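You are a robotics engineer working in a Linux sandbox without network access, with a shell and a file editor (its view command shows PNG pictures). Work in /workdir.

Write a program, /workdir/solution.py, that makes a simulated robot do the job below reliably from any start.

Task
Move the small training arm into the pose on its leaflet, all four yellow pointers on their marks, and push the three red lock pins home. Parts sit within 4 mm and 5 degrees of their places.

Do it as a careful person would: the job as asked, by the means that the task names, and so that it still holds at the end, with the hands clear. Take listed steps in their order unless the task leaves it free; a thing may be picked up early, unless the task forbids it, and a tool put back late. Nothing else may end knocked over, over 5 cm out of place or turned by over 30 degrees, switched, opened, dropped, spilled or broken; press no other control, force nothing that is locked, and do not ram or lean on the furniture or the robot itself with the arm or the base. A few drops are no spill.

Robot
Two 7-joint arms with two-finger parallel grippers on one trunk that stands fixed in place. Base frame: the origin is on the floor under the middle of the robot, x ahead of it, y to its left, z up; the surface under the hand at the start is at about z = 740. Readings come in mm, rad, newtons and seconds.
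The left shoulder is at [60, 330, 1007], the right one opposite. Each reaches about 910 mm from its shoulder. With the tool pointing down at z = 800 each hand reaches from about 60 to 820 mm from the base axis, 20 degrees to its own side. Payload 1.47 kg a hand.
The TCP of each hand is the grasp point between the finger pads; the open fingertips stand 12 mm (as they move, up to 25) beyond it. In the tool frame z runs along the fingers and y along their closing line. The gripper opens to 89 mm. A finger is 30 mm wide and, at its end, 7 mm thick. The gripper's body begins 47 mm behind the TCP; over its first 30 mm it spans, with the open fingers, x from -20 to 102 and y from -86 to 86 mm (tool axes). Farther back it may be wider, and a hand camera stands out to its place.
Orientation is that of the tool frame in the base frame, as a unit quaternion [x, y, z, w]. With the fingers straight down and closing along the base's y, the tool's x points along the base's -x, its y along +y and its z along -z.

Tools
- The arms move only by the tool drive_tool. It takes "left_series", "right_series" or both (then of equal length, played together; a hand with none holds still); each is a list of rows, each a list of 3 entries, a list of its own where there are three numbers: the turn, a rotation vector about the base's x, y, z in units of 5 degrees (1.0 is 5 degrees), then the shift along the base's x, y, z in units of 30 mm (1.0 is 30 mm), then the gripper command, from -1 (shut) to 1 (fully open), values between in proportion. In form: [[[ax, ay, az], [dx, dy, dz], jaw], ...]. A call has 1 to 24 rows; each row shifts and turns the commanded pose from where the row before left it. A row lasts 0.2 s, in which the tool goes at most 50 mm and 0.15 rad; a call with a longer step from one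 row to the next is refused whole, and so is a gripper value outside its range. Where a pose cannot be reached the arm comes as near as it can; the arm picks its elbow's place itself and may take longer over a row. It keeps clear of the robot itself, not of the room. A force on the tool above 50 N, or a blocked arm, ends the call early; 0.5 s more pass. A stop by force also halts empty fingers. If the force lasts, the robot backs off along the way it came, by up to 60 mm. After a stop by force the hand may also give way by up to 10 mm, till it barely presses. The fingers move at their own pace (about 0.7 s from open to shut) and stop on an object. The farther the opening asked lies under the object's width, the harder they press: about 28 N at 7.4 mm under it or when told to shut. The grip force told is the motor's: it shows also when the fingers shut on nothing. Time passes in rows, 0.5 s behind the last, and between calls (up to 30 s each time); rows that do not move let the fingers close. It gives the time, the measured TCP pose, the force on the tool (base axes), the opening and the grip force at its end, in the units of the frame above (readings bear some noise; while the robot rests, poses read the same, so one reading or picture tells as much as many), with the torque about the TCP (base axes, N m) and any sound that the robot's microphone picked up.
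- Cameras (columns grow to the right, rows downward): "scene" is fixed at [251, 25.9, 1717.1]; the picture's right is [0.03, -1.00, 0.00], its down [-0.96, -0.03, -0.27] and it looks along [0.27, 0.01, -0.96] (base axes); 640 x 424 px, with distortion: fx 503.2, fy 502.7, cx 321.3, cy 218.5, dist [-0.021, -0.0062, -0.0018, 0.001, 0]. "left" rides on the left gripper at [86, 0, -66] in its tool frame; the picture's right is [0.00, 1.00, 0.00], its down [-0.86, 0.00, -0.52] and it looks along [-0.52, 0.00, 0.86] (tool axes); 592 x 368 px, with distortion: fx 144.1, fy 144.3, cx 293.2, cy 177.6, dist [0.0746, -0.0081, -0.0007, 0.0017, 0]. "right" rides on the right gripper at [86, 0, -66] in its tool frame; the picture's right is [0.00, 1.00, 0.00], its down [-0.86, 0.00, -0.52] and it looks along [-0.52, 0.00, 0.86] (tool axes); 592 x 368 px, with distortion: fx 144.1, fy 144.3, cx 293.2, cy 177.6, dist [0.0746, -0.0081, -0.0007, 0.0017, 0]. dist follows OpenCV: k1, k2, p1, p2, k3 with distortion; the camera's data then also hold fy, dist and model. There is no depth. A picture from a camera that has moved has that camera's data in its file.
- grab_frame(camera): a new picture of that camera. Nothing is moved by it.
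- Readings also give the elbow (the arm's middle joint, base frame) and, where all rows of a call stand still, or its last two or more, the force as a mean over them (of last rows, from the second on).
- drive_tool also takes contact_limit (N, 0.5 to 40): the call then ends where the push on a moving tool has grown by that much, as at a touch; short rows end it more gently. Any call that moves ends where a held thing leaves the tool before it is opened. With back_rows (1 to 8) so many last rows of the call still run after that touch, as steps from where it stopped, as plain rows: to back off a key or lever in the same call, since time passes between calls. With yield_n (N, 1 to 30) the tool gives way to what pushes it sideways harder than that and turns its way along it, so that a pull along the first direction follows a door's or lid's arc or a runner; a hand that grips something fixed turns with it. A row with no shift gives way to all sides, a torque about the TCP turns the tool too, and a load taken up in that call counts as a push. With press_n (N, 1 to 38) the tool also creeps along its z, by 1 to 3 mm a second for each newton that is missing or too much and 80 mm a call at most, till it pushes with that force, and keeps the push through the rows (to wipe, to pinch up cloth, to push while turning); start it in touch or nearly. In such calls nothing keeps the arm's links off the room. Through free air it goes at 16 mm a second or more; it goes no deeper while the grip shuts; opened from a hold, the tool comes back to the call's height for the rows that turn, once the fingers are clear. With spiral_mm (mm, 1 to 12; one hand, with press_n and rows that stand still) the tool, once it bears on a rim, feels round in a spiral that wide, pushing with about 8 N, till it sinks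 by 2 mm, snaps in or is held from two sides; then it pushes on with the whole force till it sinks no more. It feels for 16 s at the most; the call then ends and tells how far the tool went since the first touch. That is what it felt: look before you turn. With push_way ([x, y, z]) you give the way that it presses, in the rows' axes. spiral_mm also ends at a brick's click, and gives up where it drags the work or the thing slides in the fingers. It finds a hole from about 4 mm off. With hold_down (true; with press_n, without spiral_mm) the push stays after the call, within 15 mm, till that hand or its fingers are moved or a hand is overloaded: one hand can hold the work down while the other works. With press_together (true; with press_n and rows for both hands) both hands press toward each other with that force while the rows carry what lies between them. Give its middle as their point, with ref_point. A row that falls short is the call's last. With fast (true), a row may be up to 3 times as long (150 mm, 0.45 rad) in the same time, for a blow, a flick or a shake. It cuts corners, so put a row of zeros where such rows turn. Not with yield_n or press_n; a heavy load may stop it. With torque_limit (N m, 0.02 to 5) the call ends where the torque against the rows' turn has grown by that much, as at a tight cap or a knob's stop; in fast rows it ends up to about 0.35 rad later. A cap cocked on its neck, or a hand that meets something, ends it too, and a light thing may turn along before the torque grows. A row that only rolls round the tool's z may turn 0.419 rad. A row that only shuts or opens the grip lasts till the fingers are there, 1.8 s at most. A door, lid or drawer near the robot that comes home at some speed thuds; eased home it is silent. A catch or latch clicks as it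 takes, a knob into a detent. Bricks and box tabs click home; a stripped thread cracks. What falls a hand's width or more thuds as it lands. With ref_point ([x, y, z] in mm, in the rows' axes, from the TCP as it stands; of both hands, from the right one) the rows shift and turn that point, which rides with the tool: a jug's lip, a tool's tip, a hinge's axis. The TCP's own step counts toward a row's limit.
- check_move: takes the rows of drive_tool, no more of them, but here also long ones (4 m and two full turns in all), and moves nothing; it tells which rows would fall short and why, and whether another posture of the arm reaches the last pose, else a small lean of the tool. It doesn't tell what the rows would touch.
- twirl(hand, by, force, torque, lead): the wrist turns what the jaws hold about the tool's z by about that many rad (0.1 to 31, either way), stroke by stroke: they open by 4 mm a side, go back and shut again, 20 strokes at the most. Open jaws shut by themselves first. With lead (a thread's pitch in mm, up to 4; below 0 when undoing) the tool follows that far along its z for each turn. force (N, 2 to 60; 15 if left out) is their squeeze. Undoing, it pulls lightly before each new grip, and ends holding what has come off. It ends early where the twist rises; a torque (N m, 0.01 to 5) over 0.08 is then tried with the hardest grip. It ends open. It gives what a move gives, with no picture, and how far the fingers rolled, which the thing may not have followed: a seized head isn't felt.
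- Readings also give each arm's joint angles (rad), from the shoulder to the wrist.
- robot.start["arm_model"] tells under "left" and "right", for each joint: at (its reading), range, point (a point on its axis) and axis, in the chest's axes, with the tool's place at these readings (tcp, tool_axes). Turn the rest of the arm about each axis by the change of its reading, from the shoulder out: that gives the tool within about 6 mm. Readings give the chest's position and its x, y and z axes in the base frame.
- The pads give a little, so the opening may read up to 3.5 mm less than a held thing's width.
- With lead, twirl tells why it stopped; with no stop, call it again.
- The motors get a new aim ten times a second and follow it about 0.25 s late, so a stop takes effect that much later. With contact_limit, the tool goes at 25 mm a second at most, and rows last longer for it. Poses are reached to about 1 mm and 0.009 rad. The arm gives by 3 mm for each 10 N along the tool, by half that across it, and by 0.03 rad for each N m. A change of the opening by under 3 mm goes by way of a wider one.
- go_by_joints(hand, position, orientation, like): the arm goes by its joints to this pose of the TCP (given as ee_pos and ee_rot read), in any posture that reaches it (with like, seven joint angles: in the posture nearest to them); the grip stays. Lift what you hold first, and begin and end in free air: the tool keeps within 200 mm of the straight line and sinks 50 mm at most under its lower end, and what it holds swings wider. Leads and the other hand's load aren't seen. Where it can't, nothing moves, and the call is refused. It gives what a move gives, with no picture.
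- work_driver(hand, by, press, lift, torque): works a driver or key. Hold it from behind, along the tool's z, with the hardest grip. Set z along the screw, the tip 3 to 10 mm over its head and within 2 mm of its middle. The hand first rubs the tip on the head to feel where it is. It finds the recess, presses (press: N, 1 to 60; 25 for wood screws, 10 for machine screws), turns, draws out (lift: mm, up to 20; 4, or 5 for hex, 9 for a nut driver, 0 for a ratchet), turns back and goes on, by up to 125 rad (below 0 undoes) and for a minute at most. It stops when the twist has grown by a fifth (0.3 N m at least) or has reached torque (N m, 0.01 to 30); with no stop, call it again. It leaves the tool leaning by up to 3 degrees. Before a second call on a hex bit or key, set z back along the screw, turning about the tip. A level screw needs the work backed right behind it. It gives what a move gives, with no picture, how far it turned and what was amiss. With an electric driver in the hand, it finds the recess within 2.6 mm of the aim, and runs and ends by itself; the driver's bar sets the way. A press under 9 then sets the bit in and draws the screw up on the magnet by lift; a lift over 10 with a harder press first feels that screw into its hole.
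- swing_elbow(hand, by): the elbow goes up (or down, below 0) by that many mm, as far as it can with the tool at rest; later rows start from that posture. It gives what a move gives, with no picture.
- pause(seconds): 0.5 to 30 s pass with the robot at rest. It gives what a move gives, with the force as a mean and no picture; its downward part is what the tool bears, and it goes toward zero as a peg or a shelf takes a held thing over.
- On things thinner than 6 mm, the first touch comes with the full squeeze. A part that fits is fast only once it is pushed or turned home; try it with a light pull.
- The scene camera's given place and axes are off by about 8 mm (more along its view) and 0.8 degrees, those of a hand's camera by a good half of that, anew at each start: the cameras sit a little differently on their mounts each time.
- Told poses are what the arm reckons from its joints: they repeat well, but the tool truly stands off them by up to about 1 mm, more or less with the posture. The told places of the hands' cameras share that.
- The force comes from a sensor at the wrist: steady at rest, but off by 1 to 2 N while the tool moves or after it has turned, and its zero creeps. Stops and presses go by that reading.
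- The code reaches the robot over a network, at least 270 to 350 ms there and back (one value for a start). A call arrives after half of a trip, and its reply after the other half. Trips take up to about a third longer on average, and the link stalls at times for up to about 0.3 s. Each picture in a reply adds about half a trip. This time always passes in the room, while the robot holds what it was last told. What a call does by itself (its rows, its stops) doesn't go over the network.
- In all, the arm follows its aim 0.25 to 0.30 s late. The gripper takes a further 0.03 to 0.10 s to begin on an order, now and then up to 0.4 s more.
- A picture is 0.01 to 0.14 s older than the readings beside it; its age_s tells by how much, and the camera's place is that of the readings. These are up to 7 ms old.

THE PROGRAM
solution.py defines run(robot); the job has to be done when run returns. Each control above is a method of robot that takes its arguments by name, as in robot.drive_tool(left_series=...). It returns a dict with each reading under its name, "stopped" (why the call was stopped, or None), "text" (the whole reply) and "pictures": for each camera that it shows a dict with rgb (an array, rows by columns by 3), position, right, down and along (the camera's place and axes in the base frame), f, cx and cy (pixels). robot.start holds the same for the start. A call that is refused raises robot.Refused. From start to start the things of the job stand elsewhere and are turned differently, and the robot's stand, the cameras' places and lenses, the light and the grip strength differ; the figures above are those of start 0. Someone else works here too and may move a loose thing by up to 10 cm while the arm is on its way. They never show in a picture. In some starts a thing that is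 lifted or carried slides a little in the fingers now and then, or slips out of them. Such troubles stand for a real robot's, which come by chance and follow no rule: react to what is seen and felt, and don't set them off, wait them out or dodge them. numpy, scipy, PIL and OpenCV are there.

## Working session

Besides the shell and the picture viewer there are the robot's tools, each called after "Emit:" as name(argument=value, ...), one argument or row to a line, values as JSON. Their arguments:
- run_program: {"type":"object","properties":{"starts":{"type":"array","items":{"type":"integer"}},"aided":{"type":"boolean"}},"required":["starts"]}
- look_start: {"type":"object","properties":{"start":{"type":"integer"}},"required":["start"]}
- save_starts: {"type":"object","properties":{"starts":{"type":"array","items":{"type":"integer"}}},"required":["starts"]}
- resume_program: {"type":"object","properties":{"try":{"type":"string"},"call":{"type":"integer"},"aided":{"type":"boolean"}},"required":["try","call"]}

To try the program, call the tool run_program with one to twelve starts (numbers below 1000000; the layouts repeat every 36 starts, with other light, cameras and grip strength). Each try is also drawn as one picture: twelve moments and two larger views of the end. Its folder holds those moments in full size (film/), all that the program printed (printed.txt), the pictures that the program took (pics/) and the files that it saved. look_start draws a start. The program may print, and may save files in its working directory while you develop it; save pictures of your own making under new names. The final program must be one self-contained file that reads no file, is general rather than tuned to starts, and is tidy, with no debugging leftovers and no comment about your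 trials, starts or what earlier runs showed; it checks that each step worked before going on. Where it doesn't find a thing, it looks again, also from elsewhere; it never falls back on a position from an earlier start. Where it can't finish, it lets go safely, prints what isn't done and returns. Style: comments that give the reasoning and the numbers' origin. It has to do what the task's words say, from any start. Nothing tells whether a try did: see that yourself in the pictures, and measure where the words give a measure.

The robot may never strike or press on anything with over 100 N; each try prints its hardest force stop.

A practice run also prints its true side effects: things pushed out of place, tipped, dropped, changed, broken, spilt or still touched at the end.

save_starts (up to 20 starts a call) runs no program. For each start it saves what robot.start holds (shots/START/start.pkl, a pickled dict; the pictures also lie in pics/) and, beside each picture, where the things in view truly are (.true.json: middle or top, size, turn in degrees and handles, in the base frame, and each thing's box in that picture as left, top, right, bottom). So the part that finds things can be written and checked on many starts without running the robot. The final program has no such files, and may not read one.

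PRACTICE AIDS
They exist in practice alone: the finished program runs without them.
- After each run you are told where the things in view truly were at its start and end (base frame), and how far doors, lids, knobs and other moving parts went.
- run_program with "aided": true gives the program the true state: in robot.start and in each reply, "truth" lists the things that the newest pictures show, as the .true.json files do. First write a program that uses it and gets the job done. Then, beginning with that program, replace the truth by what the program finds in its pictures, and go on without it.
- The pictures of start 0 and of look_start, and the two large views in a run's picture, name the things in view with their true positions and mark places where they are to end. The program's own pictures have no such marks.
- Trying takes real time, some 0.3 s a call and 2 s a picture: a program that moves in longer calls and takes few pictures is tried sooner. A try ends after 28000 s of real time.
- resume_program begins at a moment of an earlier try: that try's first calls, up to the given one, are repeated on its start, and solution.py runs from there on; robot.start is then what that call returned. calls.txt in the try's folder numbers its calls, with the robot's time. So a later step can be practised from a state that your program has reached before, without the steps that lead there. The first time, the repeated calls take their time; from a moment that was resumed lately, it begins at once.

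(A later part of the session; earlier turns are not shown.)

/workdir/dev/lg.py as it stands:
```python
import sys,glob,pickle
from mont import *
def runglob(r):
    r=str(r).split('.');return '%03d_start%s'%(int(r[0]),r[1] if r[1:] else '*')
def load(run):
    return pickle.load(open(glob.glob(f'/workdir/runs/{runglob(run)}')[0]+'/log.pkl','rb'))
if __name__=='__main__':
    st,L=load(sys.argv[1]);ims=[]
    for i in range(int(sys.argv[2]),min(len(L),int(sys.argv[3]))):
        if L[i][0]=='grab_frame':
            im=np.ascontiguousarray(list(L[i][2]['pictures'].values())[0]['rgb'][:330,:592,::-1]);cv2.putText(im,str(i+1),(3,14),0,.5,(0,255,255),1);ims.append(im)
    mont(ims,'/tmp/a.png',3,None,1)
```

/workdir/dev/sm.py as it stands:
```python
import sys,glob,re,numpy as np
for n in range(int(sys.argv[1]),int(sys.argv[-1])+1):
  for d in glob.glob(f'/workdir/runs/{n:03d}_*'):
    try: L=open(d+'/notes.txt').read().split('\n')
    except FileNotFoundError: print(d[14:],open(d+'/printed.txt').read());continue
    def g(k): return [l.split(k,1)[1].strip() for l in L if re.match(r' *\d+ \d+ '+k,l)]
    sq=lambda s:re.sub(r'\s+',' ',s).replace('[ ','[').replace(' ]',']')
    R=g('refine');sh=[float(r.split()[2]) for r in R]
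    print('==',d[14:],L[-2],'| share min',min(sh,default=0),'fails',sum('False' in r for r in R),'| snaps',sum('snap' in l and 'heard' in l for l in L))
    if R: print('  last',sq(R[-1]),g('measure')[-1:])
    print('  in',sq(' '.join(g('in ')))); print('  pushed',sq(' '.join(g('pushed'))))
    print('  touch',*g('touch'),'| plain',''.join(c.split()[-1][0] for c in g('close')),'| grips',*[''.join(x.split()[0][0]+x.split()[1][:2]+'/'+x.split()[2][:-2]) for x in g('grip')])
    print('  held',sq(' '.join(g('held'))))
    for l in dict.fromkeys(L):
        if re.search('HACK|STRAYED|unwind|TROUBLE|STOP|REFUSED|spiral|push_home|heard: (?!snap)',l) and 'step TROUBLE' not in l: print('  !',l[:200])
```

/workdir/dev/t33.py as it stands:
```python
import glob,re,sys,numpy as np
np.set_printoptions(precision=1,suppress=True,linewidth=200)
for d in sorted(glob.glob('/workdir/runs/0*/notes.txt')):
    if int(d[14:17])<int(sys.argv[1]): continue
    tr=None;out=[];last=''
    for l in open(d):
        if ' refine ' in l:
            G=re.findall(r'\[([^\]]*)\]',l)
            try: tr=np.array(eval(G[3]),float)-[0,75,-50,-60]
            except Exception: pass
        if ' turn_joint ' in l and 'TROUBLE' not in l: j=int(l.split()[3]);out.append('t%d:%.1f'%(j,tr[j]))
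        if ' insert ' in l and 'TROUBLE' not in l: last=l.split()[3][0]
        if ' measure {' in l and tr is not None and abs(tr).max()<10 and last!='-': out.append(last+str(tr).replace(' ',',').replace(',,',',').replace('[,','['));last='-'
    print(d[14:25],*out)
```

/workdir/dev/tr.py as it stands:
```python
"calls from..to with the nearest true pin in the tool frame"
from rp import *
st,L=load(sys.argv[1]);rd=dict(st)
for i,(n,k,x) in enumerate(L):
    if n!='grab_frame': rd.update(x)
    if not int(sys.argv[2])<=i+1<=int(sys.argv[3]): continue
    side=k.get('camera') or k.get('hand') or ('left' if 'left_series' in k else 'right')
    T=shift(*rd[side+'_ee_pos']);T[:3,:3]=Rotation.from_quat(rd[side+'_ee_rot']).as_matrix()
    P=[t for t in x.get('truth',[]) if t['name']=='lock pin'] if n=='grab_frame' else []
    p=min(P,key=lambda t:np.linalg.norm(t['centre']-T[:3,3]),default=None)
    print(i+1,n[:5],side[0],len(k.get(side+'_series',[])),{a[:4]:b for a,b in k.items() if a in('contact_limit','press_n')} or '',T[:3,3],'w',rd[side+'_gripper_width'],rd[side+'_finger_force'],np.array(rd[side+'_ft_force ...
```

Emit:
run_program(
  starts=[36,73,110,147,184,221,258,295],
  aided=true,
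)

```text
start 36: the program ran to its end; ended at 432 s after 214 calls; force stops 0; side effects: none; picture: runs/024_start36/film.png
truly, at the start (base frame, mm): lock pin middle [672.0, 47.0, 748.0], turned 81.0 degrees; lock pin middle [492.0, 135.0, 748.0], turned -33.0 degrees; lock pin middle [667.0, -32.0, 748.0], turned 7.0 degrees; green forearm middle [567.0, -96.0, 903.0], turned to -96.0 degrees (shut -105.0, open 20.0); blue upper arm middle [598.0, -132.0, 871.0], turned to 43.0 degrees (shut 30.0, open 120.0); orange claw middle [526.0, -47.0, 829.0], turned to 45.0 degrees (shut -80.0, open 80.0); training arm turntable middle [625.0, -166.0, 819.0], turned to 40.0 degrees (shut -60.0, open 60.0); brass thumb nut middle [455.0, 385.0, 748.0], turned 90.0 degrees; blue gear motor middle [555.0, 385.0, 751.0], turned -90.0 degrees; black lead middle [525.0, -380.0, 743.0]; brass thumb nut middle [449.0, 445.0, 748.0], turned 90.0 degrees; radio module middle [665.0, 360.0, 760.0], turned -88.0 degrees; black plug middle [622.0, -353.0, 746.0], turned -90.0 degrees; rover wheel middle [556.0, 465.0, 771.0], turned -180.0 degrees; black plug middle [622.0, -407.0, 746.0], turned -90.0 degrees; brass thumb nut middle [455.0, 505.0, 748.0], turned 90.0 degrees
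truly, at the end (base frame, mm): lock pin middle [594.0, -157.0, 859.0], turned -91.0 degrees; lock pin middle [594.0, -142.0, 916.0], turned -90.0 degrees; lock pin middle [569.0, -222.0, 805.0], turned -150.0 degrees; brass thumb nut middle [449.0, 445.0, 748.0], turned 90.0 degrees; brass thumb nut middle [455.0, 505.0, 748.0], turned 90.0 degrees; spacer sleeve middle [460.0, 580.0, 754.0], turned 90.0 degrees; brass thumb nut middle [455.0, 385.0, 748.0], turned 90.0 degrees; rover wheel middle [556.0, 465.0, 771.0], turned -180.0 degrees; black lead middle [525.0, -380.0, 743.0]; red lead middle [525.0, -490.0, 743.0]; green forearm middle [625.0, -127.0, 947.0], turned to -50.6 degrees (shut -105.0, open 20.0); blue upper arm middle [625.0, -150.0, 888.0], turned to 75.2 degrees (shut 30.0, open 120.0); blue gear motor middle [555.0, 385.0, 751.0], turned -90.0 degrees; black plug middle [622.0, -353.0, 746.0], turned -90.0 degrees; black plug middle [622.0, -407.0, 746.0], turned -90.0 degrees; training arm turntable middle [624.0, -166.0, 819.0], turned to -0.4 degrees (shut -60.0, open 60.0)
truly, parts that move: green forearm turns from -105 (shut) to 20 (open) degrees: -96 at the start, -96.2 to -49.6 on the way, -50.6 at the end; blue upper arm turns from 30 (shut) to 120 (open) degrees: 43 at the start, 43 to 75.6 on the way, 75.2 at the end; orange claw turns from -80 (shut) to 80 (open) degrees: 45 at the start, -59.9 to 45 on the way, -59.9 at the end; training arm turntable turns from -60 (shut) to 60 (open) degrees: 40 at the start, -0.5 to 40 on the way, -0.4 at the end
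Setback: the right hand did not arrive: stopped in row 14 (right hand): the held thing left the tool
Done.

start 73: the program ran to its end; ended at 491 s after 213 calls; force stops 0; side effects: none; picture: runs/024_start73/film.png
truly, at the start (base frame, mm): lock pin middle [691.0, 281.0, 748.0], turned -35.0 degrees; lock pin middle [480.0, 269.0, 748.0], turned 146.0 degrees; lock pin middle [600.0, 295.0, 748.0], turned 168.0 degrees; green forearm middle [617.0, -46.0, 903.0], turned to -96.0 degrees (shut -105.0, open 20.0); orange claw middle [576.0, 3.0, 829.0], turned to 45.0 degrees (shut -80.0, open 80.0); blue upper arm middle [648.0, -82.0, 871.0], turned to 43.0 degrees (shut 30.0, open 120.0); training arm turntable middle [675.0, -116.0, 819.0], turned to 40.0 degrees (shut -60.0, open 60.0); brass thumb nut middle [505.0, 435.0, 748.0], turned 90.0 degrees; brass thumb nut middle [499.0, 495.0, 748.0], turned 90.0 degrees; black lead middle [575.0, -330.0, 743.0]; blue gear motor middle [605.0, 435.0, 751.0], turned -90.0 degrees; brass thumb nut middle [505.0, 555.0, 748.0], turned 90.0 degrees; rover wheel middle [606.0, 515.0, 771.0], turned -180.0 degrees; black plug middle [672.0, -303.0, 746.0], turned -90.0 degrees
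truly, at the end (base frame, mm): lock pin middle [619.0, -172.0, 805.0], turned -153.0 degrees; lock pin middle [644.0, -90.0, 915.0], turned -90.0 degrees; lock pin middle [644.0, -107.0, 859.0], turned -90.0 degrees; brass thumb nut middle [499.0, 495.0, 748.0], turned 90.0 degrees; brass thumb nut middle [505.0, 435.0, 748.0], turned 90.0 degrees; brass thumb nut middle [505.0, 555.0, 748.0], turned 90.0 degrees; spacer sleeve middle [510.0, 630.0, 754.0], turned 90.0 degrees; black lead middle [575.0, -330.0, 743.0]; red lead middle [575.0, -440.0, 743.0]; rover wheel middle [606.0, 515.0, 771.0], turned -180.0 degrees; blue gear motor middle [605.0, 435.0, 751.0], turned -90.0 degrees; black plug middle [672.0, -357.0, 746.0], turned -90.0 degrees; red plug middle [672.0, -413.0, 746.0], turned -90.0 degrees; black plug middle [672.0, -303.0, 746.0], turned -90.0 degrees; red plug middle [672.0, -467.0, 746.0], turned -90.0 degrees; green forearm middle [675.0, -73.0, 946.0], turned to -50.3 degrees (shut -105.0, open 20.0)
truly, parts that move: green forearm turns from -105 (shut) to 20 (open) degrees: -96 at the start, -96.2 to -49.9 on the way, -50.3 at the end; orange claw turns from -80 (shut) to 80 (open) degrees: 45 at the start, -60.6 to 45 on the way, -60.6 at the end; blue upper arm turns from 30 (shut) to 120 (open) degrees: 43 at the start, 42.7 to 74.7 on the way, 73.5 at the end; training arm turntable turns from -60 (shut) to 60 (open) degrees: 40 at the start, -0.5 to 40 on the way, -0.4 at the end
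Done.

start 110: the program ran to its end; ended at 609 s after 251 calls; force stops 0; side effects: none; picture: runs/024_start110/film.png
truly, at the start (base frame, mm): lock pin middle [473.0, 286.0, 748.0], turned 178.0 degrees; lock pin middle [569.0, 111.0, 748.0], turned -155.0 degrees; lock pin middle [668.0, 291.0, 748.0], turned -39.0 degrees; green forearm middle [567.0, 4.0, 903.0], turned to -96.0 degrees (shut -105.0, open 20.0); blue upper arm middle [598.0, -33.0, 871.0], turned to 43.0 degrees (shut 30.0, open 120.0); orange claw middle [526.0, 53.0, 829.0], turned to 45.0 degrees (shut -80.0, open 80.0); training arm turntable middle [625.0, -66.0, 819.0], turned to 40.0 degrees (shut -60.0, open 60.0); brass thumb nut middle [455.0, 485.0, 748.0], turned 90.0 degrees; blue gear motor middle [555.0, 485.0, 751.0], turned -90.0 degrees; brass thumb nut middle [449.0, 545.0, 748.0], turned 90.0 degrees; rover wheel middle [556.0, 565.0, 771.0], turned -180.0 degrees; radio module middle [665.0, 460.0, 760.0], turned -88.0 degrees; brass thumb nut middle [455.0, 605.0, 748.0], turned 90.0 degrees; black lead middle [525.0, -280.0, 743.0]; range sensor middle [724.0, 520.0, 754.0], turned -92.0 degrees; black plug middle [622.0, -253.0, 746.0], turned -90.0 degrees
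truly, at the end (base frame, mm): lock pin middle [594.0, -40.0, 915.0], turned -90.0 degrees; lock pin middle [594.0, -57.0, 859.0], turned 88.0 degrees; lock pin middle [569.0, -123.0, 805.0], turned -150.0 degrees; brass thumb nut middle [455.0, 485.0, 748.0], turned 90.0 degrees; brass thumb nut middle [449.0, 545.0, 748.0], turned 90.0 degrees; red lead middle [525.0, -390.0, 743.0]; brass thumb nut middle [455.0, 605.0, 748.0], turned 90.0 degrees; rover wheel middle [556.0, 565.0, 771.0], turned -180.0 degrees; black lead middle [525.0, -280.0, 743.0]; blue gear motor middle [555.0, 485.0, 751.0], turned -90.0 degrees; spacer sleeve middle [460.0, 680.0, 754.0], turned 90.0 degrees; red plug middle [622.0, -363.0, 746.0], turned -90.0 degrees; red plug middle [622.0, -417.0, 746.0], turned -90.0 degrees; black plug middle [622.0, -307.0, 746.0], turned -90.0 degrees; black plug middle [622.0, -253.0, 746.0], turned -90.0 degrees; radio module middle [665.0, 460.0, 760.0], turned -88.0 degrees
truly, parts that move: green forearm turns from -105 (shut) to 20 (open) degrees: -96 at the start, -96.6 to -50.1 on the way, -50.6 at the end; blue upper arm turns from 30 (shut) to 120 (open) degrees: 43 at the start, 42.7 to 74.8 on the way, 73.3 at the end; orange claw turns from -80 (shut) to 80 (open) degrees: 45 at the start, -60.9 to 45 on the way, -60.9 at the end; training arm turntable turns from -60 (shut) to 60 (open) degrees: 40 at the start, -0.6 to 40 on the way, -0.4 at the end
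Setback: the pin is no longer where it was
Done.

start 147: the program ran to its end; ended at 480 s after 227 calls; force stops 0; side effects: none; picture: runs/024_start147/film.png
truly, at the start (base frame, mm): lock pin middle [614.0, -18.0, 748.0], turned 177.0 degrees; lock pin middle [689.0, 87.0, 748.0], turned 148.0 degrees; lock pin middle [532.0, -48.0, 748.0], turned 158.0 degrees; green forearm middle [567.0, -146.0, 903.0], turned to -96.0 degrees (shut -105.0, open 20.0); blue upper arm middle [598.0, -182.0, 871.0], turned to 43.0 degrees (shut 30.0, open 120.0); orange claw middle [526.0, -97.0, 829.0], turned to 45.0 degrees (shut -80.0, open 80.0); training arm turntable middle [625.0, -216.0, 819.0], turned to 40.0 degrees (shut -60.0, open 60.0); brass thumb nut middle [455.0, 335.0, 748.0], turned 90.0 degrees; blue gear motor middle [555.0, 335.0, 751.0], turned -90.0 degrees; black lead middle [525.0, -430.0, 743.0]; brass thumb nut middle [449.0, 395.0, 748.0], turned 90.0 degrees; rover wheel middle [556.0, 415.0, 771.0], turned -180.0 degrees; radio module middle [665.0, 310.0, 760.0], turned -88.0 degrees; black plug middle [622.0, -403.0, 746.0], turned -90.0 degrees; brass thumb nut middle [455.0, 455.0, 748.0], turned 90.0 degrees; black plug middle [622.0, -457.0, 746.0], turned -90.0 degrees
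truly, at the end (base frame, mm): lock pin middle [594.0, -191.0, 916.0], turned 89.0 degrees; lock pin middle [569.0, -272.0, 805.0], turned -171.0 degrees; lock pin middle [594.0, -207.0, 859.0], turned -90.0 degrees; spacer sleeve middle [460.0, 530.0, 754.0], turned 90.0 degrees; brass thumb nut middle [455.0, 455.0, 748.0], turned 90.0 degrees; brass thumb nut middle [449.0, 395.0, 748.0], turned 90.0 degrees; green forearm middle [625.0, -174.0, 947.0], turned to -50.2 degrees (shut -105.0, open 20.0); blue upper arm middle [625.0, -199.0, 887.0], turned to 74.0 degrees (shut 30.0, open 120.0); black lead middle [525.0, -430.0, 743.0]; rover wheel middle [556.0, 415.0, 771.0], turned -180.0 degrees; brass thumb nut middle [455.0, 335.0, 748.0], turned 90.0 degrees; training arm turntable middle [624.0, -216.0, 819.0], turned to -0.4 degrees (shut -60.0, open 60.0); red lead middle [525.0, -540.0, 743.0]; orange claw middle [626.0, -84.0, 977.0], turned to -60.6 degrees (shut -80.0, open 80.0); blue gear motor middle [555.0, 335.0, 751.0], turned -90.0 degrees; black plug middle [622.0, -403.0, 746.0], turned -90.0 degrees
truly, parts that move: green forearm turns from -105 (shut) to 20 (open) degrees: -96 at the start, -96.2 to -49.4 on the way, -50.2 at the end; blue upper arm turns from 30 (shut) to 120 (open) degrees: 43 at the start, 42.8 to 75.3 on the way, 74 at the end; orange claw turns from -80 (shut) to 80 (open) degrees: 45 at the start, -60.6 to 45.8 on the way, -60.6 at the end; training arm turntable turns from -60 (shut) to 60 (open) degrees: 40 at the start, -0.5 to 40 on the way, -0.4 at the end
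Setback: the pin is no longer where it was
Setback: the pin is no longer where it was
Done.

start 184: the program ran to its end; ended at 519 s after 246 calls; force stops 0; side effects: none; picture: runs/024_start184/film.png
truly, at the start (base frame, mm): lock pin middle [553.0, -113.0, 748.0], turned 62.0 degrees; lock pin middle [706.0, 173.0, 748.0], turned 55.0 degrees; lock pin middle [684.0, 258.0, 748.0], turned -168.0 degrees; green forearm middle [617.0, -96.0, 903.0], turned to -96.0 degrees (shut -105.0, open 20.0); blue upper arm middle [648.0, -132.0, 871.0], turned to 43.0 degrees (shut 30.0, open 120.0); orange claw middle [576.0, -47.0, 829.0], turned to 45.0 degrees (shut -80.0, open 80.0); training arm turntable middle [675.0, -166.0, 819.0], turned to 40.0 degrees (shut -60.0, open 60.0); brass thumb nut middle [505.0, 385.0, 748.0], turned 90.0 degrees; black lead middle [575.0, -380.0, 743.0]; brass thumb nut middle [499.0, 445.0, 748.0], turned 90.0 degrees; blue gear motor middle [605.0, 385.0, 751.0], turned -90.0 degrees; black plug middle [672.0, -353.0, 746.0], turned -90.0 degrees
truly, at the end (base frame, mm): lock pin middle [619.0, -222.0, 805.0], turned 150.0 degrees; lock pin middle [644.0, -157.0, 859.0], turned -90.0 degrees; lock pin middle [644.0, -141.0, 915.0], turned 90.0 degrees; brass thumb nut middle [499.0, 445.0, 748.0], turned 90.0 degrees; brass thumb nut middle [505.0, 505.0, 748.0], turned 90.0 degrees; spacer sleeve middle [510.0, 580.0, 754.0], turned 90.0 degrees; brass thumb nut middle [505.0, 385.0, 748.0], turned 90.0 degrees; black lead middle [575.0, -380.0, 743.0]; rover wheel middle [606.0, 465.0, 771.0], turned -180.0 degrees; red lead middle [575.0, -490.0, 743.0]; green forearm middle [675.0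, -124.0, 947.0], turned to -50.5 degrees (shut -105.0, open 20.0); blue gear motor middle [605.0, 385.0, 751.0], turned -90.0 degrees; blue upper arm middle [675.0, -149.0, 887.0], turned to 74.0 degrees (shut 30.0, open 120.0); black plug middle [672.0, -407.0, 746.0], turned -90.0 degrees; black plug middle [672.0, -353.0, 746.0], turned -90.0 degrees; training arm turntable middle [674.0, -166.0, 819.0], turned to -0.5 degrees (shut -60.0, open 60.0)
truly, parts that move: green forearm turns from -105 (shut) to 20 (open) degrees: -96 at the start, -96.2 to -46.3 on the way, -50.5 at the end; blue upper arm turns from 30 (shut) to 120 (open) degrees: 43 at the start, 42.9 to 74.9 on the way, 74 at the end; orange claw turns from -80 (shut) to 80 (open) degrees: 45 at the start, -61.8 to 45.6 on the way, -61.8 at the end; training arm turntable turns from -60 (shut) to 60 (open) degrees: 40 at the start, -0.5 to 40.4 on the way, -0.5 at the end
Setback: the pin is no longer where it was
Done.

start 221: the program ran to its end; ended at 425 s after 190 calls; force stops 0; side effects: none; picture: runs/024_start221/film.png
truly, at the start (base frame, mm): lock pin middle [663.0, 250.0, 748.0], turned -58.0 degrees; lock pin middle [614.0, 18.0, 748.0], turned 166.0 degrees; lock pin middle [487.0, 13.0, 748.0], turned -31.0 degrees; green forearm middle [567.0, -96.0, 903.0], turned to -96.0 degrees (shut -105.0, open 20.0); blue upper arm middle [598.0, -132.0, 871.0], turned to 43.0 degrees (shut 30.0, open 120.0); orange claw middle [526.0, -47.0, 829.0], turned to 45.0 degrees (shut -80.0, open 80.0); brass thumb nut middle [455.0, 385.0, 748.0], turned 90.0 degrees; training arm turntable middle [625.0, -166.0, 819.0], turned to 40.0 degrees (shut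 -60.0, open 60.0); blue gear motor middle [555.0, 385.0, 751.0], turned -90.0 degrees; brass thumb nut middle [449.0, 445.0, 748.0], turned 90.0 degrees; rover wheel middle [556.0, 465.0, 771.0], turned -180.0 degrees; radio module middle [665.0, 360.0, 760.0], turned -88.0 degrees; brass thumb nut middle [455.0, 505.0, 748.0], turned 90.0 degrees; black lead middle [525.0, -380.0, 743.0]; black plug middle [622.0, -353.0, 746.0], turned -90.0 degrees; driver module middle [675.0, 480.0, 750.0], turned -84.0 degrees
truly, at the end (base frame, mm): lock pin middle [569.0, -222.0, 805.0], turned 137.0 degrees; lock pin middle [594.0, -157.0, 859.0], turned -91.0 degrees; lock pin middle [594.0, -142.0, 916.0], turned -90.0 degrees; brass thumb nut middle [449.0, 445.0, 748.0], turned 90.0 degrees; brass thumb nut middle [455.0, 505.0, 748.0], turned 90.0 degrees; spacer sleeve middle [460.0, 580.0, 754.0], turned 90.0 degrees; brass thumb nut middle [455.0, 385.0, 748.0], turned 90.0 degrees; rover wheel middle [556.0, 465.0, 771.0], turned -180.0 degrees; black lead middle [525.0, -380.0, 743.0]; red lead middle [525.0, -490.0, 743.0]; green forearm middle [625.0, -126.0, 947.0], turned to -50.2 degrees (shut -105.0, open 20.0); blue upper arm middle [625.0, -150.0, 888.0], turned to 75.0 degrees (shut 30.0, open 120.0); blue gear motor middle [555.0, 385.0, 751.0], turned -90.0 degrees; black plug middle [622.0, -407.0, 746.0], turned -90.0 degrees; black plug middle [622.0, -353.0, 746.0], turned -90.0 degrees; training arm turntable middle [624.0, -166.0, 819.0], turned to -0.5 degrees (shut -60.0, open 60.0)
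truly, parts that move: green forearm turns from -105 (shut) to 20 (open) degrees: -96 at the start, -96.2 to -49.3 on the way, -50.2 at the end; blue upper arm turns from 30 (shut) to 120 (open) degrees: 43 at the start, 43 to 75.4 on the way, 75 at the end; orange claw turns from -80 (shut) to 80 (open) degrees: 45 at the start, -60.8 to 45 on the way, -60.8 at the end; training arm turntable turns from -60 (shut) to 60 (open) degrees: 40 at the start, -0.7 to 40 on the way, -0.5 at the end
Done.

start 258: the program ran to its end; ended at 424 s after 193 calls; force stops 0; side effects: none; picture: runs/024_start258/film.png
truly, at the start (base frame, mm): lock pin middle [551.0, -105.0, 748.0], turned -49.0 degrees; lock pin middle [715.0, 176.0, 748.0], turned -33.0 degrees; lock pin middle [660.0, 71.0, 748.0], turned -4.0 degrees; green forearm middle [617.0, -146.0, 903.0], turned to -96.0 degrees (shut -105.0, open 20.0); blue upper arm middle [648.0, -182.0, 871.0], turned to 43.0 degrees (shut 30.0, open 120.0); orange claw middle [576.0, -97.0, 829.0], turned to 45.0 degrees (shut -80.0, open 80.0); spacer sleeve middle [510.0, 530.0, 754.0], turned 90.0 degrees; training arm turntable middle [675.0, -216.0, 819.0], turned to 40.0 degrees (shut -60.0, open 60.0); rover chassis middle [680.0, 580.0, 780.0], turned -90.0 degrees; brass thumb nut middle [505.0, 455.0, 748.0], turned 90.0 degrees; rover wheel middle [606.0, 415.0, 771.0], turned -180.0 degrees; brass thumb nut middle [499.0, 395.0, 748.0], turned 90.0 degrees; black lead middle [575.0, -430.0, 743.0]; controller deck middle [746.0, 804.0, 750.0], turned -93.0 degrees
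truly, at the end (base frame, mm): lock pin middle [619.0, -272.0, 805.0], turned 137.0 degrees; lock pin middle [644.0, -192.0, 916.0], turned -90.0 degrees; lock pin middle [644.0, -207.0, 859.0], turned 90.0 degrees; brass thumb nut middle [505.0, 455.0, 748.0], turned 90.0 degrees; spacer sleeve middle [510.0, 530.0, 754.0], turned 90.0 degrees; brass thumb nut middle [499.0, 395.0, 748.0], turned 90.0 degrees; green forearm middle [675.0, -176.0, 947.0], turned to -49.8 degrees (shut -105.0, open 20.0); brass thumb nut middle [505.0, 335.0, 748.0], turned 90.0 degrees; black lead middle [575.0, -430.0, 743.0]; blue upper arm middle [675.0, -200.0, 888.0], turned to 75.1 degrees (shut 30.0, open 120.0); rover wheel middle [606.0, 415.0, 771.0], turned -180.0 degrees; red lead middle [575.0, -540.0, 743.0]; training arm turntable middle [674.0, -216.0, 819.0], turned to -0.4 degrees (shut -60.0, open 60.0); blue gear motor middle [605.0, 335.0, 751.0], turned -90.0 degrees; orange claw middle [676.0, -87.0, 980.0], turned to -61.1 degrees (shut -80.0, open 80.0); black plug middle [672.0, -403.0, 746.0], turned -90.0 degrees
truly, parts that move: green forearm turns from -105 (shut) to 20 (open) degrees: -96 at the start, -96.3 to -49.3 on the way, -49.8 at the end; blue upper arm turns from 30 (shut) to 120 (open) degrees: 43 at the start, 42.9 to 75.3 on the way, 75.1 at the end; orange claw turns from -80 (shut) to 80 (open) degrees: 45 at the start, -61.1 to 45 on the way, -61.1 at the end; training arm turntable turns from -60 (shut) to 60 (open) degrees: 40 at the start, -0.4 to 40 on the way, -0.4 at the end
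Done.

start 295: the program ran to its end; ended at 405 s after 198 calls; force stops 0; side effects: none; picture: runs/024_start295/film.png
truly, at the start (base frame, mm): lock pin middle [554.0, -96.0, 748.0], turned -78.0 degrees; lock pin middle [647.0, -43.0, 748.0], turned -155.0 degrees; lock pin middle [567.0, -188.0, 748.0], turned -87.0 degrees; green forearm middle [617.0, -296.0, 903.0], turned to -96.0 degrees (shut -105.0, open 20.0); orange claw middle [576.0, -247.0, 829.0], turned to 45.0 degrees (shut -80.0, open 80.0); blue upper arm middle [648.0, -332.0, 871.0], turned to 43.0 degrees (shut 30.0, open 120.0); training arm turntable middle [675.0, -366.0, 819.0], turned to 40.0 degrees (shut -60.0, open 60.0); brass thumb nut middle [505.0, 185.0, 748.0], turned 90.0 degrees; blue gear motor middle [605.0, 185.0, 751.0], turned -90.0 degrees; brass thumb nut middle [499.0, 245.0, 748.0], turned 90.0 degrees; rover wheel middle [606.0, 265.0, 771.0], turned -180.0 degrees; brass thumb nut middle [505.0, 305.0, 748.0], turned 90.0 degrees; radio module middle [715.0, 160.0, 760.0], turned -88.0 degrees; black lead middle [575.0, -580.0, 743.0]; black plug middle [672.0, -553.0, 746.0], turned -90.0 degrees; spacer sleeve middle [510.0, 380.0, 754.0], turned 90.0 degrees
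truly, at the end (base frame, mm): lock pin middle [644.0, -358.0, 859.0], turned 89.0 degrees; lock pin middle [644.0, -343.0, 916.0], turned -91.0 degrees; lock pin middle [619.0, -422.0, 805.0], turned 139.0 degrees; green forearm middle [675.0, -328.0, 948.0], turned to -50.7 degrees (shut -105.0, open 20.0); orange claw middle [676.0, -237.0, 980.0], turned to -61.2 degrees (shut -80.0, open 80.0); blue upper arm middle [675.0, -350.0, 888.0], turned to 75.6 degrees (shut 30.0, open 120.0); spacer sleeve middle [510.0, 380.0, 754.0], turned 90.0 degrees; training arm turntable middle [674.0, -366.0, 819.0], turned to -0.4 degrees (shut -60.0, open 60.0); brass thumb nut middle [505.0, 305.0, 748.0], turned 90.0 degrees; brass thumb nut middle [499.0, 245.0, 748.0], turned 90.0 degrees; black lead middle [575.0, -580.0, 743.0]; rover chassis middle [680.0, 430.0, 780.0], turned -90.0 degrees; rover wheel middle [606.0, 265.0, 771.0], turned -180.0 degrees; brass thumb nut middle [505.0, 185.0, 748.0], turned 90.0 degrees
truly, parts that move: green forearm turns from -105 (shut) to 20 (open) degrees: -96 at the start, -96.2 to -50.1 on the way, -50.7 at the end; orange claw turns from -80 (shut) to 80 (open) degrees: 45 at the start, -61.2 to 45.2 on the way, -61.2 at the end; blue upper arm turns from 30 (shut) to 120 (open) degrees: 43 at the start, 42.7 to 76 on the way, 75.6 at the end; training arm turntable turns from -60 (shut) to 60 (open) degrees: 40 at the start, -0.4 to 40.1 on the way, -0.4 at the end
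Setback: the right hand did not arrive: stopped in row 21 (right hand): the held thing left the tool
Done.
```

```bash
cd /workdir/dev && python sm.py 24 | grep -v "^  pushed\|^  last" | cut -c1-200; python t33.py 24
```

```text
== 024_start73   491 213 cpu 35.23 | share min 0.7 fails 0 | snaps 3
  in [-8.2 -0.3 0.6] [-9. -0.3 -0.] [-9. 1. -0.3]
  touch -0.2 -0.16 -0.2 0.0 -0.16 0.0 | plain TTTTT | grips l16/15 l16/0 r16/15 r16/15 l16/0 r16/15
  held [-1.3 -0.2 0.2] [-2.8 0.7 -0.7] [-2. 0.2 -1.3]
== 024_start258   424 193 cpu 33.06 | share min 0.73 fails 0 | snaps 3
  in [-9.2 0.3 1.] [-14. -0.8 0.4] [-7.9 -0.2 0.2]
  touch -0.26 -0.1 -0.4 0.0 -0.3 | plain TTTTT | grips r16/0 l16/15 r16/15 r16/15 r16/15
  held [-0.4 0.8 -0.3] [0.2 0.1 -0.4] [-1.9 0.3 0.6]
  !    81 36 unwind right True [-0.  0.  0.  0.  0. -0. -0.]
== 024_start184   519 246 cpu 41.76 | share min 0.75 fails 0 | snaps 3
  in [-16.5 0. 1.2] [-12.5 -0.9 0.4] [-7.7 -0.5 0.5]
  touch -0.6 -0.6 0.06 0.1 0.2 -0.1 | plain TTTTTT | grips l16/15 l16/0 l16/15 r16/30 r16/15 r16/15 r16/15
  held [-0.7 0.1 -1.4] [-2.5 -0.7 -1.1] [-1.5 -0.1 -1.]
  !   106 46 pick TROUBLE the pin is no longer where it was
  !   388 181 STOP stopped in row 2 (right hand): it sank and bears again, or is held from two sides; the commanded pose is now the measured one
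  !   388 181 spiral [-1.5  0.5  3.4]
== 024_start110   609 251 cpu 48.03 | share min 0.69 fails 0 | snaps 3
  in [-8.7 0.3 0.3] [-14.5 -1.4 0.5] [-8.5 -0.3 0.5]
  touch 0.34 -0.3 0.1 0.3 0.1 -0.1 | plain TFFTFFTTTT | grips l16/30 l16/0 r16/15 r16/15 r16/15 l16/15 r16/15
  held [-1.5 0.4 -0.1] [0.2 -0.1 -0.6] [-1. 0.4 0.4]
  !    62 25 pick TROUBLE the pin is no longer where it was
  !   197 73 unwind right True [ 0. -0. -0.  0. -0. -0.  0.]
  !   216 78 unwind right True [ 0. -0. -0.  0. -0. -0.  0.]
  !   469 193 STOP stopped in row 2 (right hand): it sank and bears again, or is held from two sides; the commanded pose is now the measured one
  !   469 193 spiral [ 0.2 -1.5  0.6]
== 024_start221   424 190 cpu 33.09 | share min 0.55 fails 0 | snaps 3
  in [-8.7 0.6 0.7] [-8.6 0.5 0.6] [-8.5 -0.4 0.9]
  touch 0.04 -0.8 -0.1 0.2 -0.1 | plain TTTTT | grips r16/0 l16/20 r16/15 r16/15 r16/15
  held [-1.2 0.4 -0.6] [-2.6 -0.1 0.4] [-2. -0.5 0.3]
== 024_start295   404 197 cpu 33.97 | share min 0.73 fails 0 | snaps 3
  in [-8.2 0.7 0.4] [-13.1 0. 0.] [-18. -0.4 0.]
  touch -0.1 -0.1 -0.2 0.2 0.0 | plain TTTTT | grips r16/20 r16/15 r16/15 r16/15 r16/15
  held [-0.3 0. -0.] [-2.3 -0.9 1.1] [-1.5 -0.2 0.3]
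  !   211 101 REFUSED go_by_joints it found no way there; nothing moved
  !   211 101 unwind right False [-2.1  0.5  1.4 -0.4 -2.1 -2.4  2. ]
  !   269 129 STOP stopped in row 21 (right hand): the held thing left the tool; the commanded pose is now the measured one
  !   269 129 ['heard: thud']
  !   269 129 insert TROUBLE the right hand did not arrive: stopped in row 21 (right hand): the held thing left the tool
  !   382 186 STOP stopped in row 2 (right hand): it sank and bears again, or is held from two sides; the commanded pose is now the measured one
  !   382 186 spiral [-1.4 -1.5  2.3]
== 024_start36   432 214 cpu 36.67 | share min 0.67 fails 0 | snaps 3
  in [-12.7 0.5 0.6] [-12.5 -0.3 -0.] [-17.9 0.2 -1.3]
  touch -0.06 -0.2 0.1 0.1 0.0 0.0 | plain TTTTTT | grips r16/0 r16/15 r16/15 r16/15 r16/15 r16/15
  held [-1.5 -0. -0.3] [-2.9 0.3 -0.3] [-1.5 0.7 0.1]
  !   205 98 STRAYED right [ 1.8  0.3 -1.5  2.4  1.1  0.4  1.1] [ 543.9 -184.5  893.8]
  !   303 151 STOP stopped in row 14 (right hand): the held thing left the tool; the commanded pose is now the measured one
  !   303 151 ['heard: thud']
  !   303 151 insert TROUBLE the right hand did not arrive: stopped in row 14 (right hand): the held thing left the tool
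  !   407 203 STOP stopped in row 2 (right hand): it sank and bears again, or is held from two sides; the commanded pose is now the measured one
  !   407 203 spiral [-2.1 -0.9  0.4]
== 024_start147   479 227 cpu 37.35 | share min 0.7 fails 0 | snaps 3
  in [-7.9 0.3 0.6] [-14.9 -1.3 0.8] [-7.8 0.2 0.5]
  touch 0.04 -0.1 0.0 -0.1 0.0 | plain TTTTTTT | grips r16/20 r16/0 r16/0 r16/15 r16/15 r16/15 r16/15
  held [0.6 1. -0.] [0.1 0.6 -0.] [-1.6 -0.2 0.]
  !    47 22 pick TROUBLE the pin is no longer where it was
  !    82 39 pick TROUBLE the pin is no longer where it was
  !   388 183 STOP stopped in row 2 (right hand): it sank and bears again, or is held from two sides; the commanded pose is now the measured one
  !   388 183 spiral [-2.4 -1.   0.7]
024_start11 t0:-0.1 t1:-0.2 t2:-0.3 t3:-0.6 [-0.,-0.2,-0.1,-0.6] t[-0.4,-0.3,-0.3,-0.7] s[-0.4,-0.4,-0.5,-0.8] e[-0.4,-1.7,-0.6,-0.9]
024_start14 t0:0.1 t1:-0.1 t2:0.6 t3:-0.2 [0.1,0.3,0.4,-0.2] t[-0.3,0.2,0.2,-0.3] s[-0.3,-0.1,-0.1,-0.5] e[-0.4,-1.,-0.2,-0.6]
024_start18 t0:0.0 t1:-0.3 t2:2.1 t3:-1.4 [-0.1,-0.4,3.3,-1.4] t2:0.1 t[-0.2,-0.4,-0.1,-1.6] s[-0.2,-0.5,-0.3,-1.7] e[-0.5,-1.,-0.5,-1.8]
024_start22 t0:-0.1 t1:0.0 t2:0.7 t3:-0.5 [-0.2,0.4,0.2,-0.5] t[-0.3,0.3,0.,-0.6] s[-0.4,0.3,-0.1,-0.7] e[-0.5,0.,-0.2,-0.8]
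024_start25 t0:-0.2 t1:0.1 t2:0.5 t3:-0.8 [0.6,0.3,0.7,-0.8] t[0.4,0.2,0.5,-0.9] s[0.2,0.1,0.4,-1.,] e[-0.4,0.1,0.2,-1.1]
024_start29 t0:0.0 t1:-0.1 t2:-0.2 t3:-0.8 [-0.,,1.,-0.2,-0.8] t[-0.1,1.,-0.3,-0.9] s[-0.1,0.9,-0.5,-1.,] e[-0.4,0.6,-0.7,-1.2]
024_start36 t0:-0.3 t1:0.4 t2:0.4 t3:0.4 [-0.,,0.6,-0.1,0.4] t[-0.4,0.5,-0.2,0.3] s[-0.4,0.4,-0.4,0.2] e[-0.4,0.2,-0.6,0.1]
024_start73 t0:0.3 t1:-0.3 t2:0.0 t3:-0.3 [0.3,-0.5,0.1,-0.3] t[0.3,-0.5,0.,-0.4] s[0.3,-0.6,-0.2,-0.5] e[-0.4,-1.5,-0.3,-0.6]
```

```bash
cd /workdir/dev && export OMP_NUM_THREADS=1 && for s in 110 73 184; do n=$(grep "insert elbow" ../runs/024_start$s/notes.txt | awk '{print $2}'); echo $s; python tr.py 24.$s $((n-7)) $n | cut -c1-150 | sed 's/stopped in row.*//;s/  */ /g'; done; grep -n "turn_joint 2" -B3 ../runs/024_start184/notes.txt | cut -c1-200 | sed 's/  */ /g'
```

```text
110
236 drive r 17 [517.5 -58.2 923.8] w 15.6 27.6 [ 0.5 1. -0.4] 
237 grab_ r 0 [517.5 -58.2 923.8] w 15.6 27.6 [ 0.5 1. -0.4] [533.0, -40.0, 915.0] -91.0 90 [-9.59 -0.01 23.6 ]
238 drive r 1 {'cont': 5} [549.5 -58.4 923.1] w 15.6 28.0 [ 0.2 -0.1 -0.2] 
239 drive r 10 {'cont': 5} [569.4 -59. 923.9] w 15.6 27.6 [-1.7 -0.5 2.2] 
240 drive r 20 {'cont': 12} [578.9 -57.9 923.8] w 15.6 28.2 [ 0. -0.2 1.2] 
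241 drive r 2 [578.7 -58.1 923.8] w 15.6 27.5 [-1.5 1.6 0.4] 
242 drive r 1 [579.3 -59.3 923.8] w 32.5 0.0 [-0.1 0. -0.2] 
243 drive r 7 [517.9 -58.8 922.9] w 32.5 0.0 [ 0.1 -0.1 0.2] 
73
199 drive r 15 [ 568.2 -109.6 924. ] w 15.3 21.8 [ 0. -0.4 0. ] 
200 grab_ r 0 [ 568.2 -109.6 924. ] w 15.3 21.8 [ 0. -0.4 0. ] [583.0, -90.0, 915.0] -89.0 91 [-8.82 0.23 24.63]
201 drive r 1 {'cont': 5} [ 600.1 -110.2 923.6] w 15.3 21.8 [ 0.1 -0.1 -0.1] 
202 drive r 10 {'cont': 5} [ 619.6 -110.2 923.6] w 15.3 21.7 [-1.8 -1.1 0.1] 
203 drive r 20 {'cont': 12} [ 629.9 -109.9 923.9] w 15.3 22.2 [-0.8 0. -0.3] 
204 drive r 1 [ 629.7 -109.8 923.6] w 15.3 21.6 [-3. 0.9 0.4] 
205 drive r 1 [ 631.3 -111.5 923.6] w 32.3 0.1 [0.2 0.1 0.1] 
206 drive r 7 [ 569.5 -112.2 924.1] w 32.3 0.1 [0.2 0.1 0.1] 
184
232 drive r 10 [ 569.1 -151.3 933.1] w 15.2 27.9 [-0.1 -0.2 -0.2] 
233 grab_ r 0 [ 569.1 -151.3 933.1] w 15.2 27.9 [-0.1 -0.2 -0.2] [584.0, -141.0, 915.0] 89.0 89 [-8.87 0.09 24.02]
234 drive r 1 {'cont': 5} [ 600.3 -152.1 933.6] w 15.2 28.3 [ 0. 0.1 -0.1] 
235 drive r 11 {'cont': 5} [ 620.1 -151.8 934.5] w 15.2 27.8 [-2.1 -0.9 2.3] 
236 drive r 21 {'cont': 12} [ 629.4 -151.3 934.5] w 15.2 27.9 [-0.3 0.8 0.9] 
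237 drive r 1 [ 629. -151.1 934.1] w 15.2 27.6 [-1.7 1.7 0.6] 
238 drive r 1 [ 629.8 -152.2 934.1] w 32.3 0.0 [-0.1 0. 0. ] 
239 drive r 7 [ 568.3 -152.6 933.3] w 32.3 0.0 [ 0.2 -0.2 0.3] 
35- 226 100 turn_joint 1 75.5
36- 231 102 refine 1 True 0.9 [ 675.2 -163.7 0.7 -0. ] [ 0.3 74.8 -95.9 45. ] [ 0.7 -1. -0. -0.1 -0.1 -0. ] [0.2, 74.7, -96.2, 44.8]
37- 245 109 refine 1 True 0.89 [ 675.6 -163.9 0.6 -0. ] [ 0.1 74.8 -47.8 45.4] [ 0.7 -1. -0. -0.1 -0.1 -0. ] [-0.2, 74.5, -47.9, 45.6]
38: 245 109 turn_joint 2 -49.5
--
44- 296 132 measure {}
45- 301 134 refine 1 True 0.91 [ 675.6 -164.3 -0.1 -0. ] [ 0.1 74.7 -46.5 -61.1] [ 0.7 -1.1 0.1 -0.1 -0.1 -0. ] [-0.1, 74.6, -46.7, -61.4]
46- 311 141 refine 1 True 0.9 [ 675.6 -164.1 -0.4 -0. ] [ -0. 74.9 -49.8 -61.3] [ 0.7 -1.1 0.1 -0.1 -0.1 -0. ] [-0.2, 74.7, -49.9, -61.5]
47: 311 141 turn_joint 2 -50.0
```

```bash
cd /workdir/dev && export OMP_NUM_THREADS=1 && cat > t34.py <<'E'
from rp import *
for d in sorted(glob.glob('/workdir/runs/0*/log.pkl')):
    if int(d[14:17])<int(sys.argv[1]): continue
    st,L=pickle.load(open(d,'rb'));seen=[];ax=[t['centre'] for t in st.get('truth',[]) if 'turntable' in t['name']]
    if not ax: continue
    ax=np.array(ax[0])*[1,1,0]+[0,0,740]
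    for i,(n,k,x) in enumerate(L):
        if 'held thing left' in (x['stopped'] or ''):
            s='left' if 'left_series' in k else 'right';new=None
            for n2,k2,x2 in L[i+1:]:
                if n2!='grab_frame': continue
                P=[t for t in x2.get('truth',[]) if t['name']=='lock pin' and all(np.linalg.norm(np.array(t['centre'])-p)>3 for p in seen[-30:])]
                if P: new=P[0];break
            print(d[14:26],i+1,'tool',(np.array(x[s+'_ee_pos'])-ax).round(),'->',new and (np.array(new['centre'])-ax,new['tilt']),x.get('heard'))
        if n=='grab_frame': seen+=[np.array(t['centre']) for t in x.get('truth',[]) if t['name']=='lock pin']
E
python t34.py 15
```

```text
016_start4/l 80 tool [-144.   69.   98.] -> (array([-181.,  103.,    8.]), 90) None
017_start11/ 137 tool [-106.   -5.  133.] -> (array([-165.,    7.,    8.]), 90) None
017_start7/l 107 tool [-214.  105.  110.] -> (array([-221.,  123.,    8.]), 90) None
018_start2/l 179 tool [-152.  343.  101.] -> (array([-150.,  286.,    8.]), 90) None
018_start20/ 27 tool [-204.  292.  109.] -> (array([-207.,  249.,    8.]), 90) None
018_start20/ 147 tool [-208.   69.  143.] -> (array([-242.,  214.,    8.]), 90) thud
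018_start6/l 46 tool [ 20. 361.  98.] -> (array([ 36., 384.,   8.]), 90) None
018_start7/l 42 tool [ 36. 310. 101.] -> (array([ 53., 280.,   8.]), 90) None
018_start7/l 137 tool [-134.  176.  101.] -> (array([-119.,  173.,    8.]), 90) None
018_start7/l 201 tool [-149.  264.  102.] -> (array([-138.,  273.,    8.]), 90) None
019_start12/ 231 tool [-173.   56.  136.] -> (array([-215.,  158.,    8.]), 90) thud
019_start12/ 252 tool [-220.  187.  101.] -> None None
021_start16/ 205 tool [-206.  156.  101.] -> (array([-211.,  160.,    8.]), 90) None
021_start22/ 120 tool [-133.   28.  112.] -> (array([-152.,  114.,    8.]), 90) None
024_start295 129 tool [-261.   34.  282.] -> (array([-218.,   13.,    8.]), 90) thud
024_start36/ 151 tool [-120.   40.  124.] -> (array([-102.,  189.,    8.]), 90) thud
```

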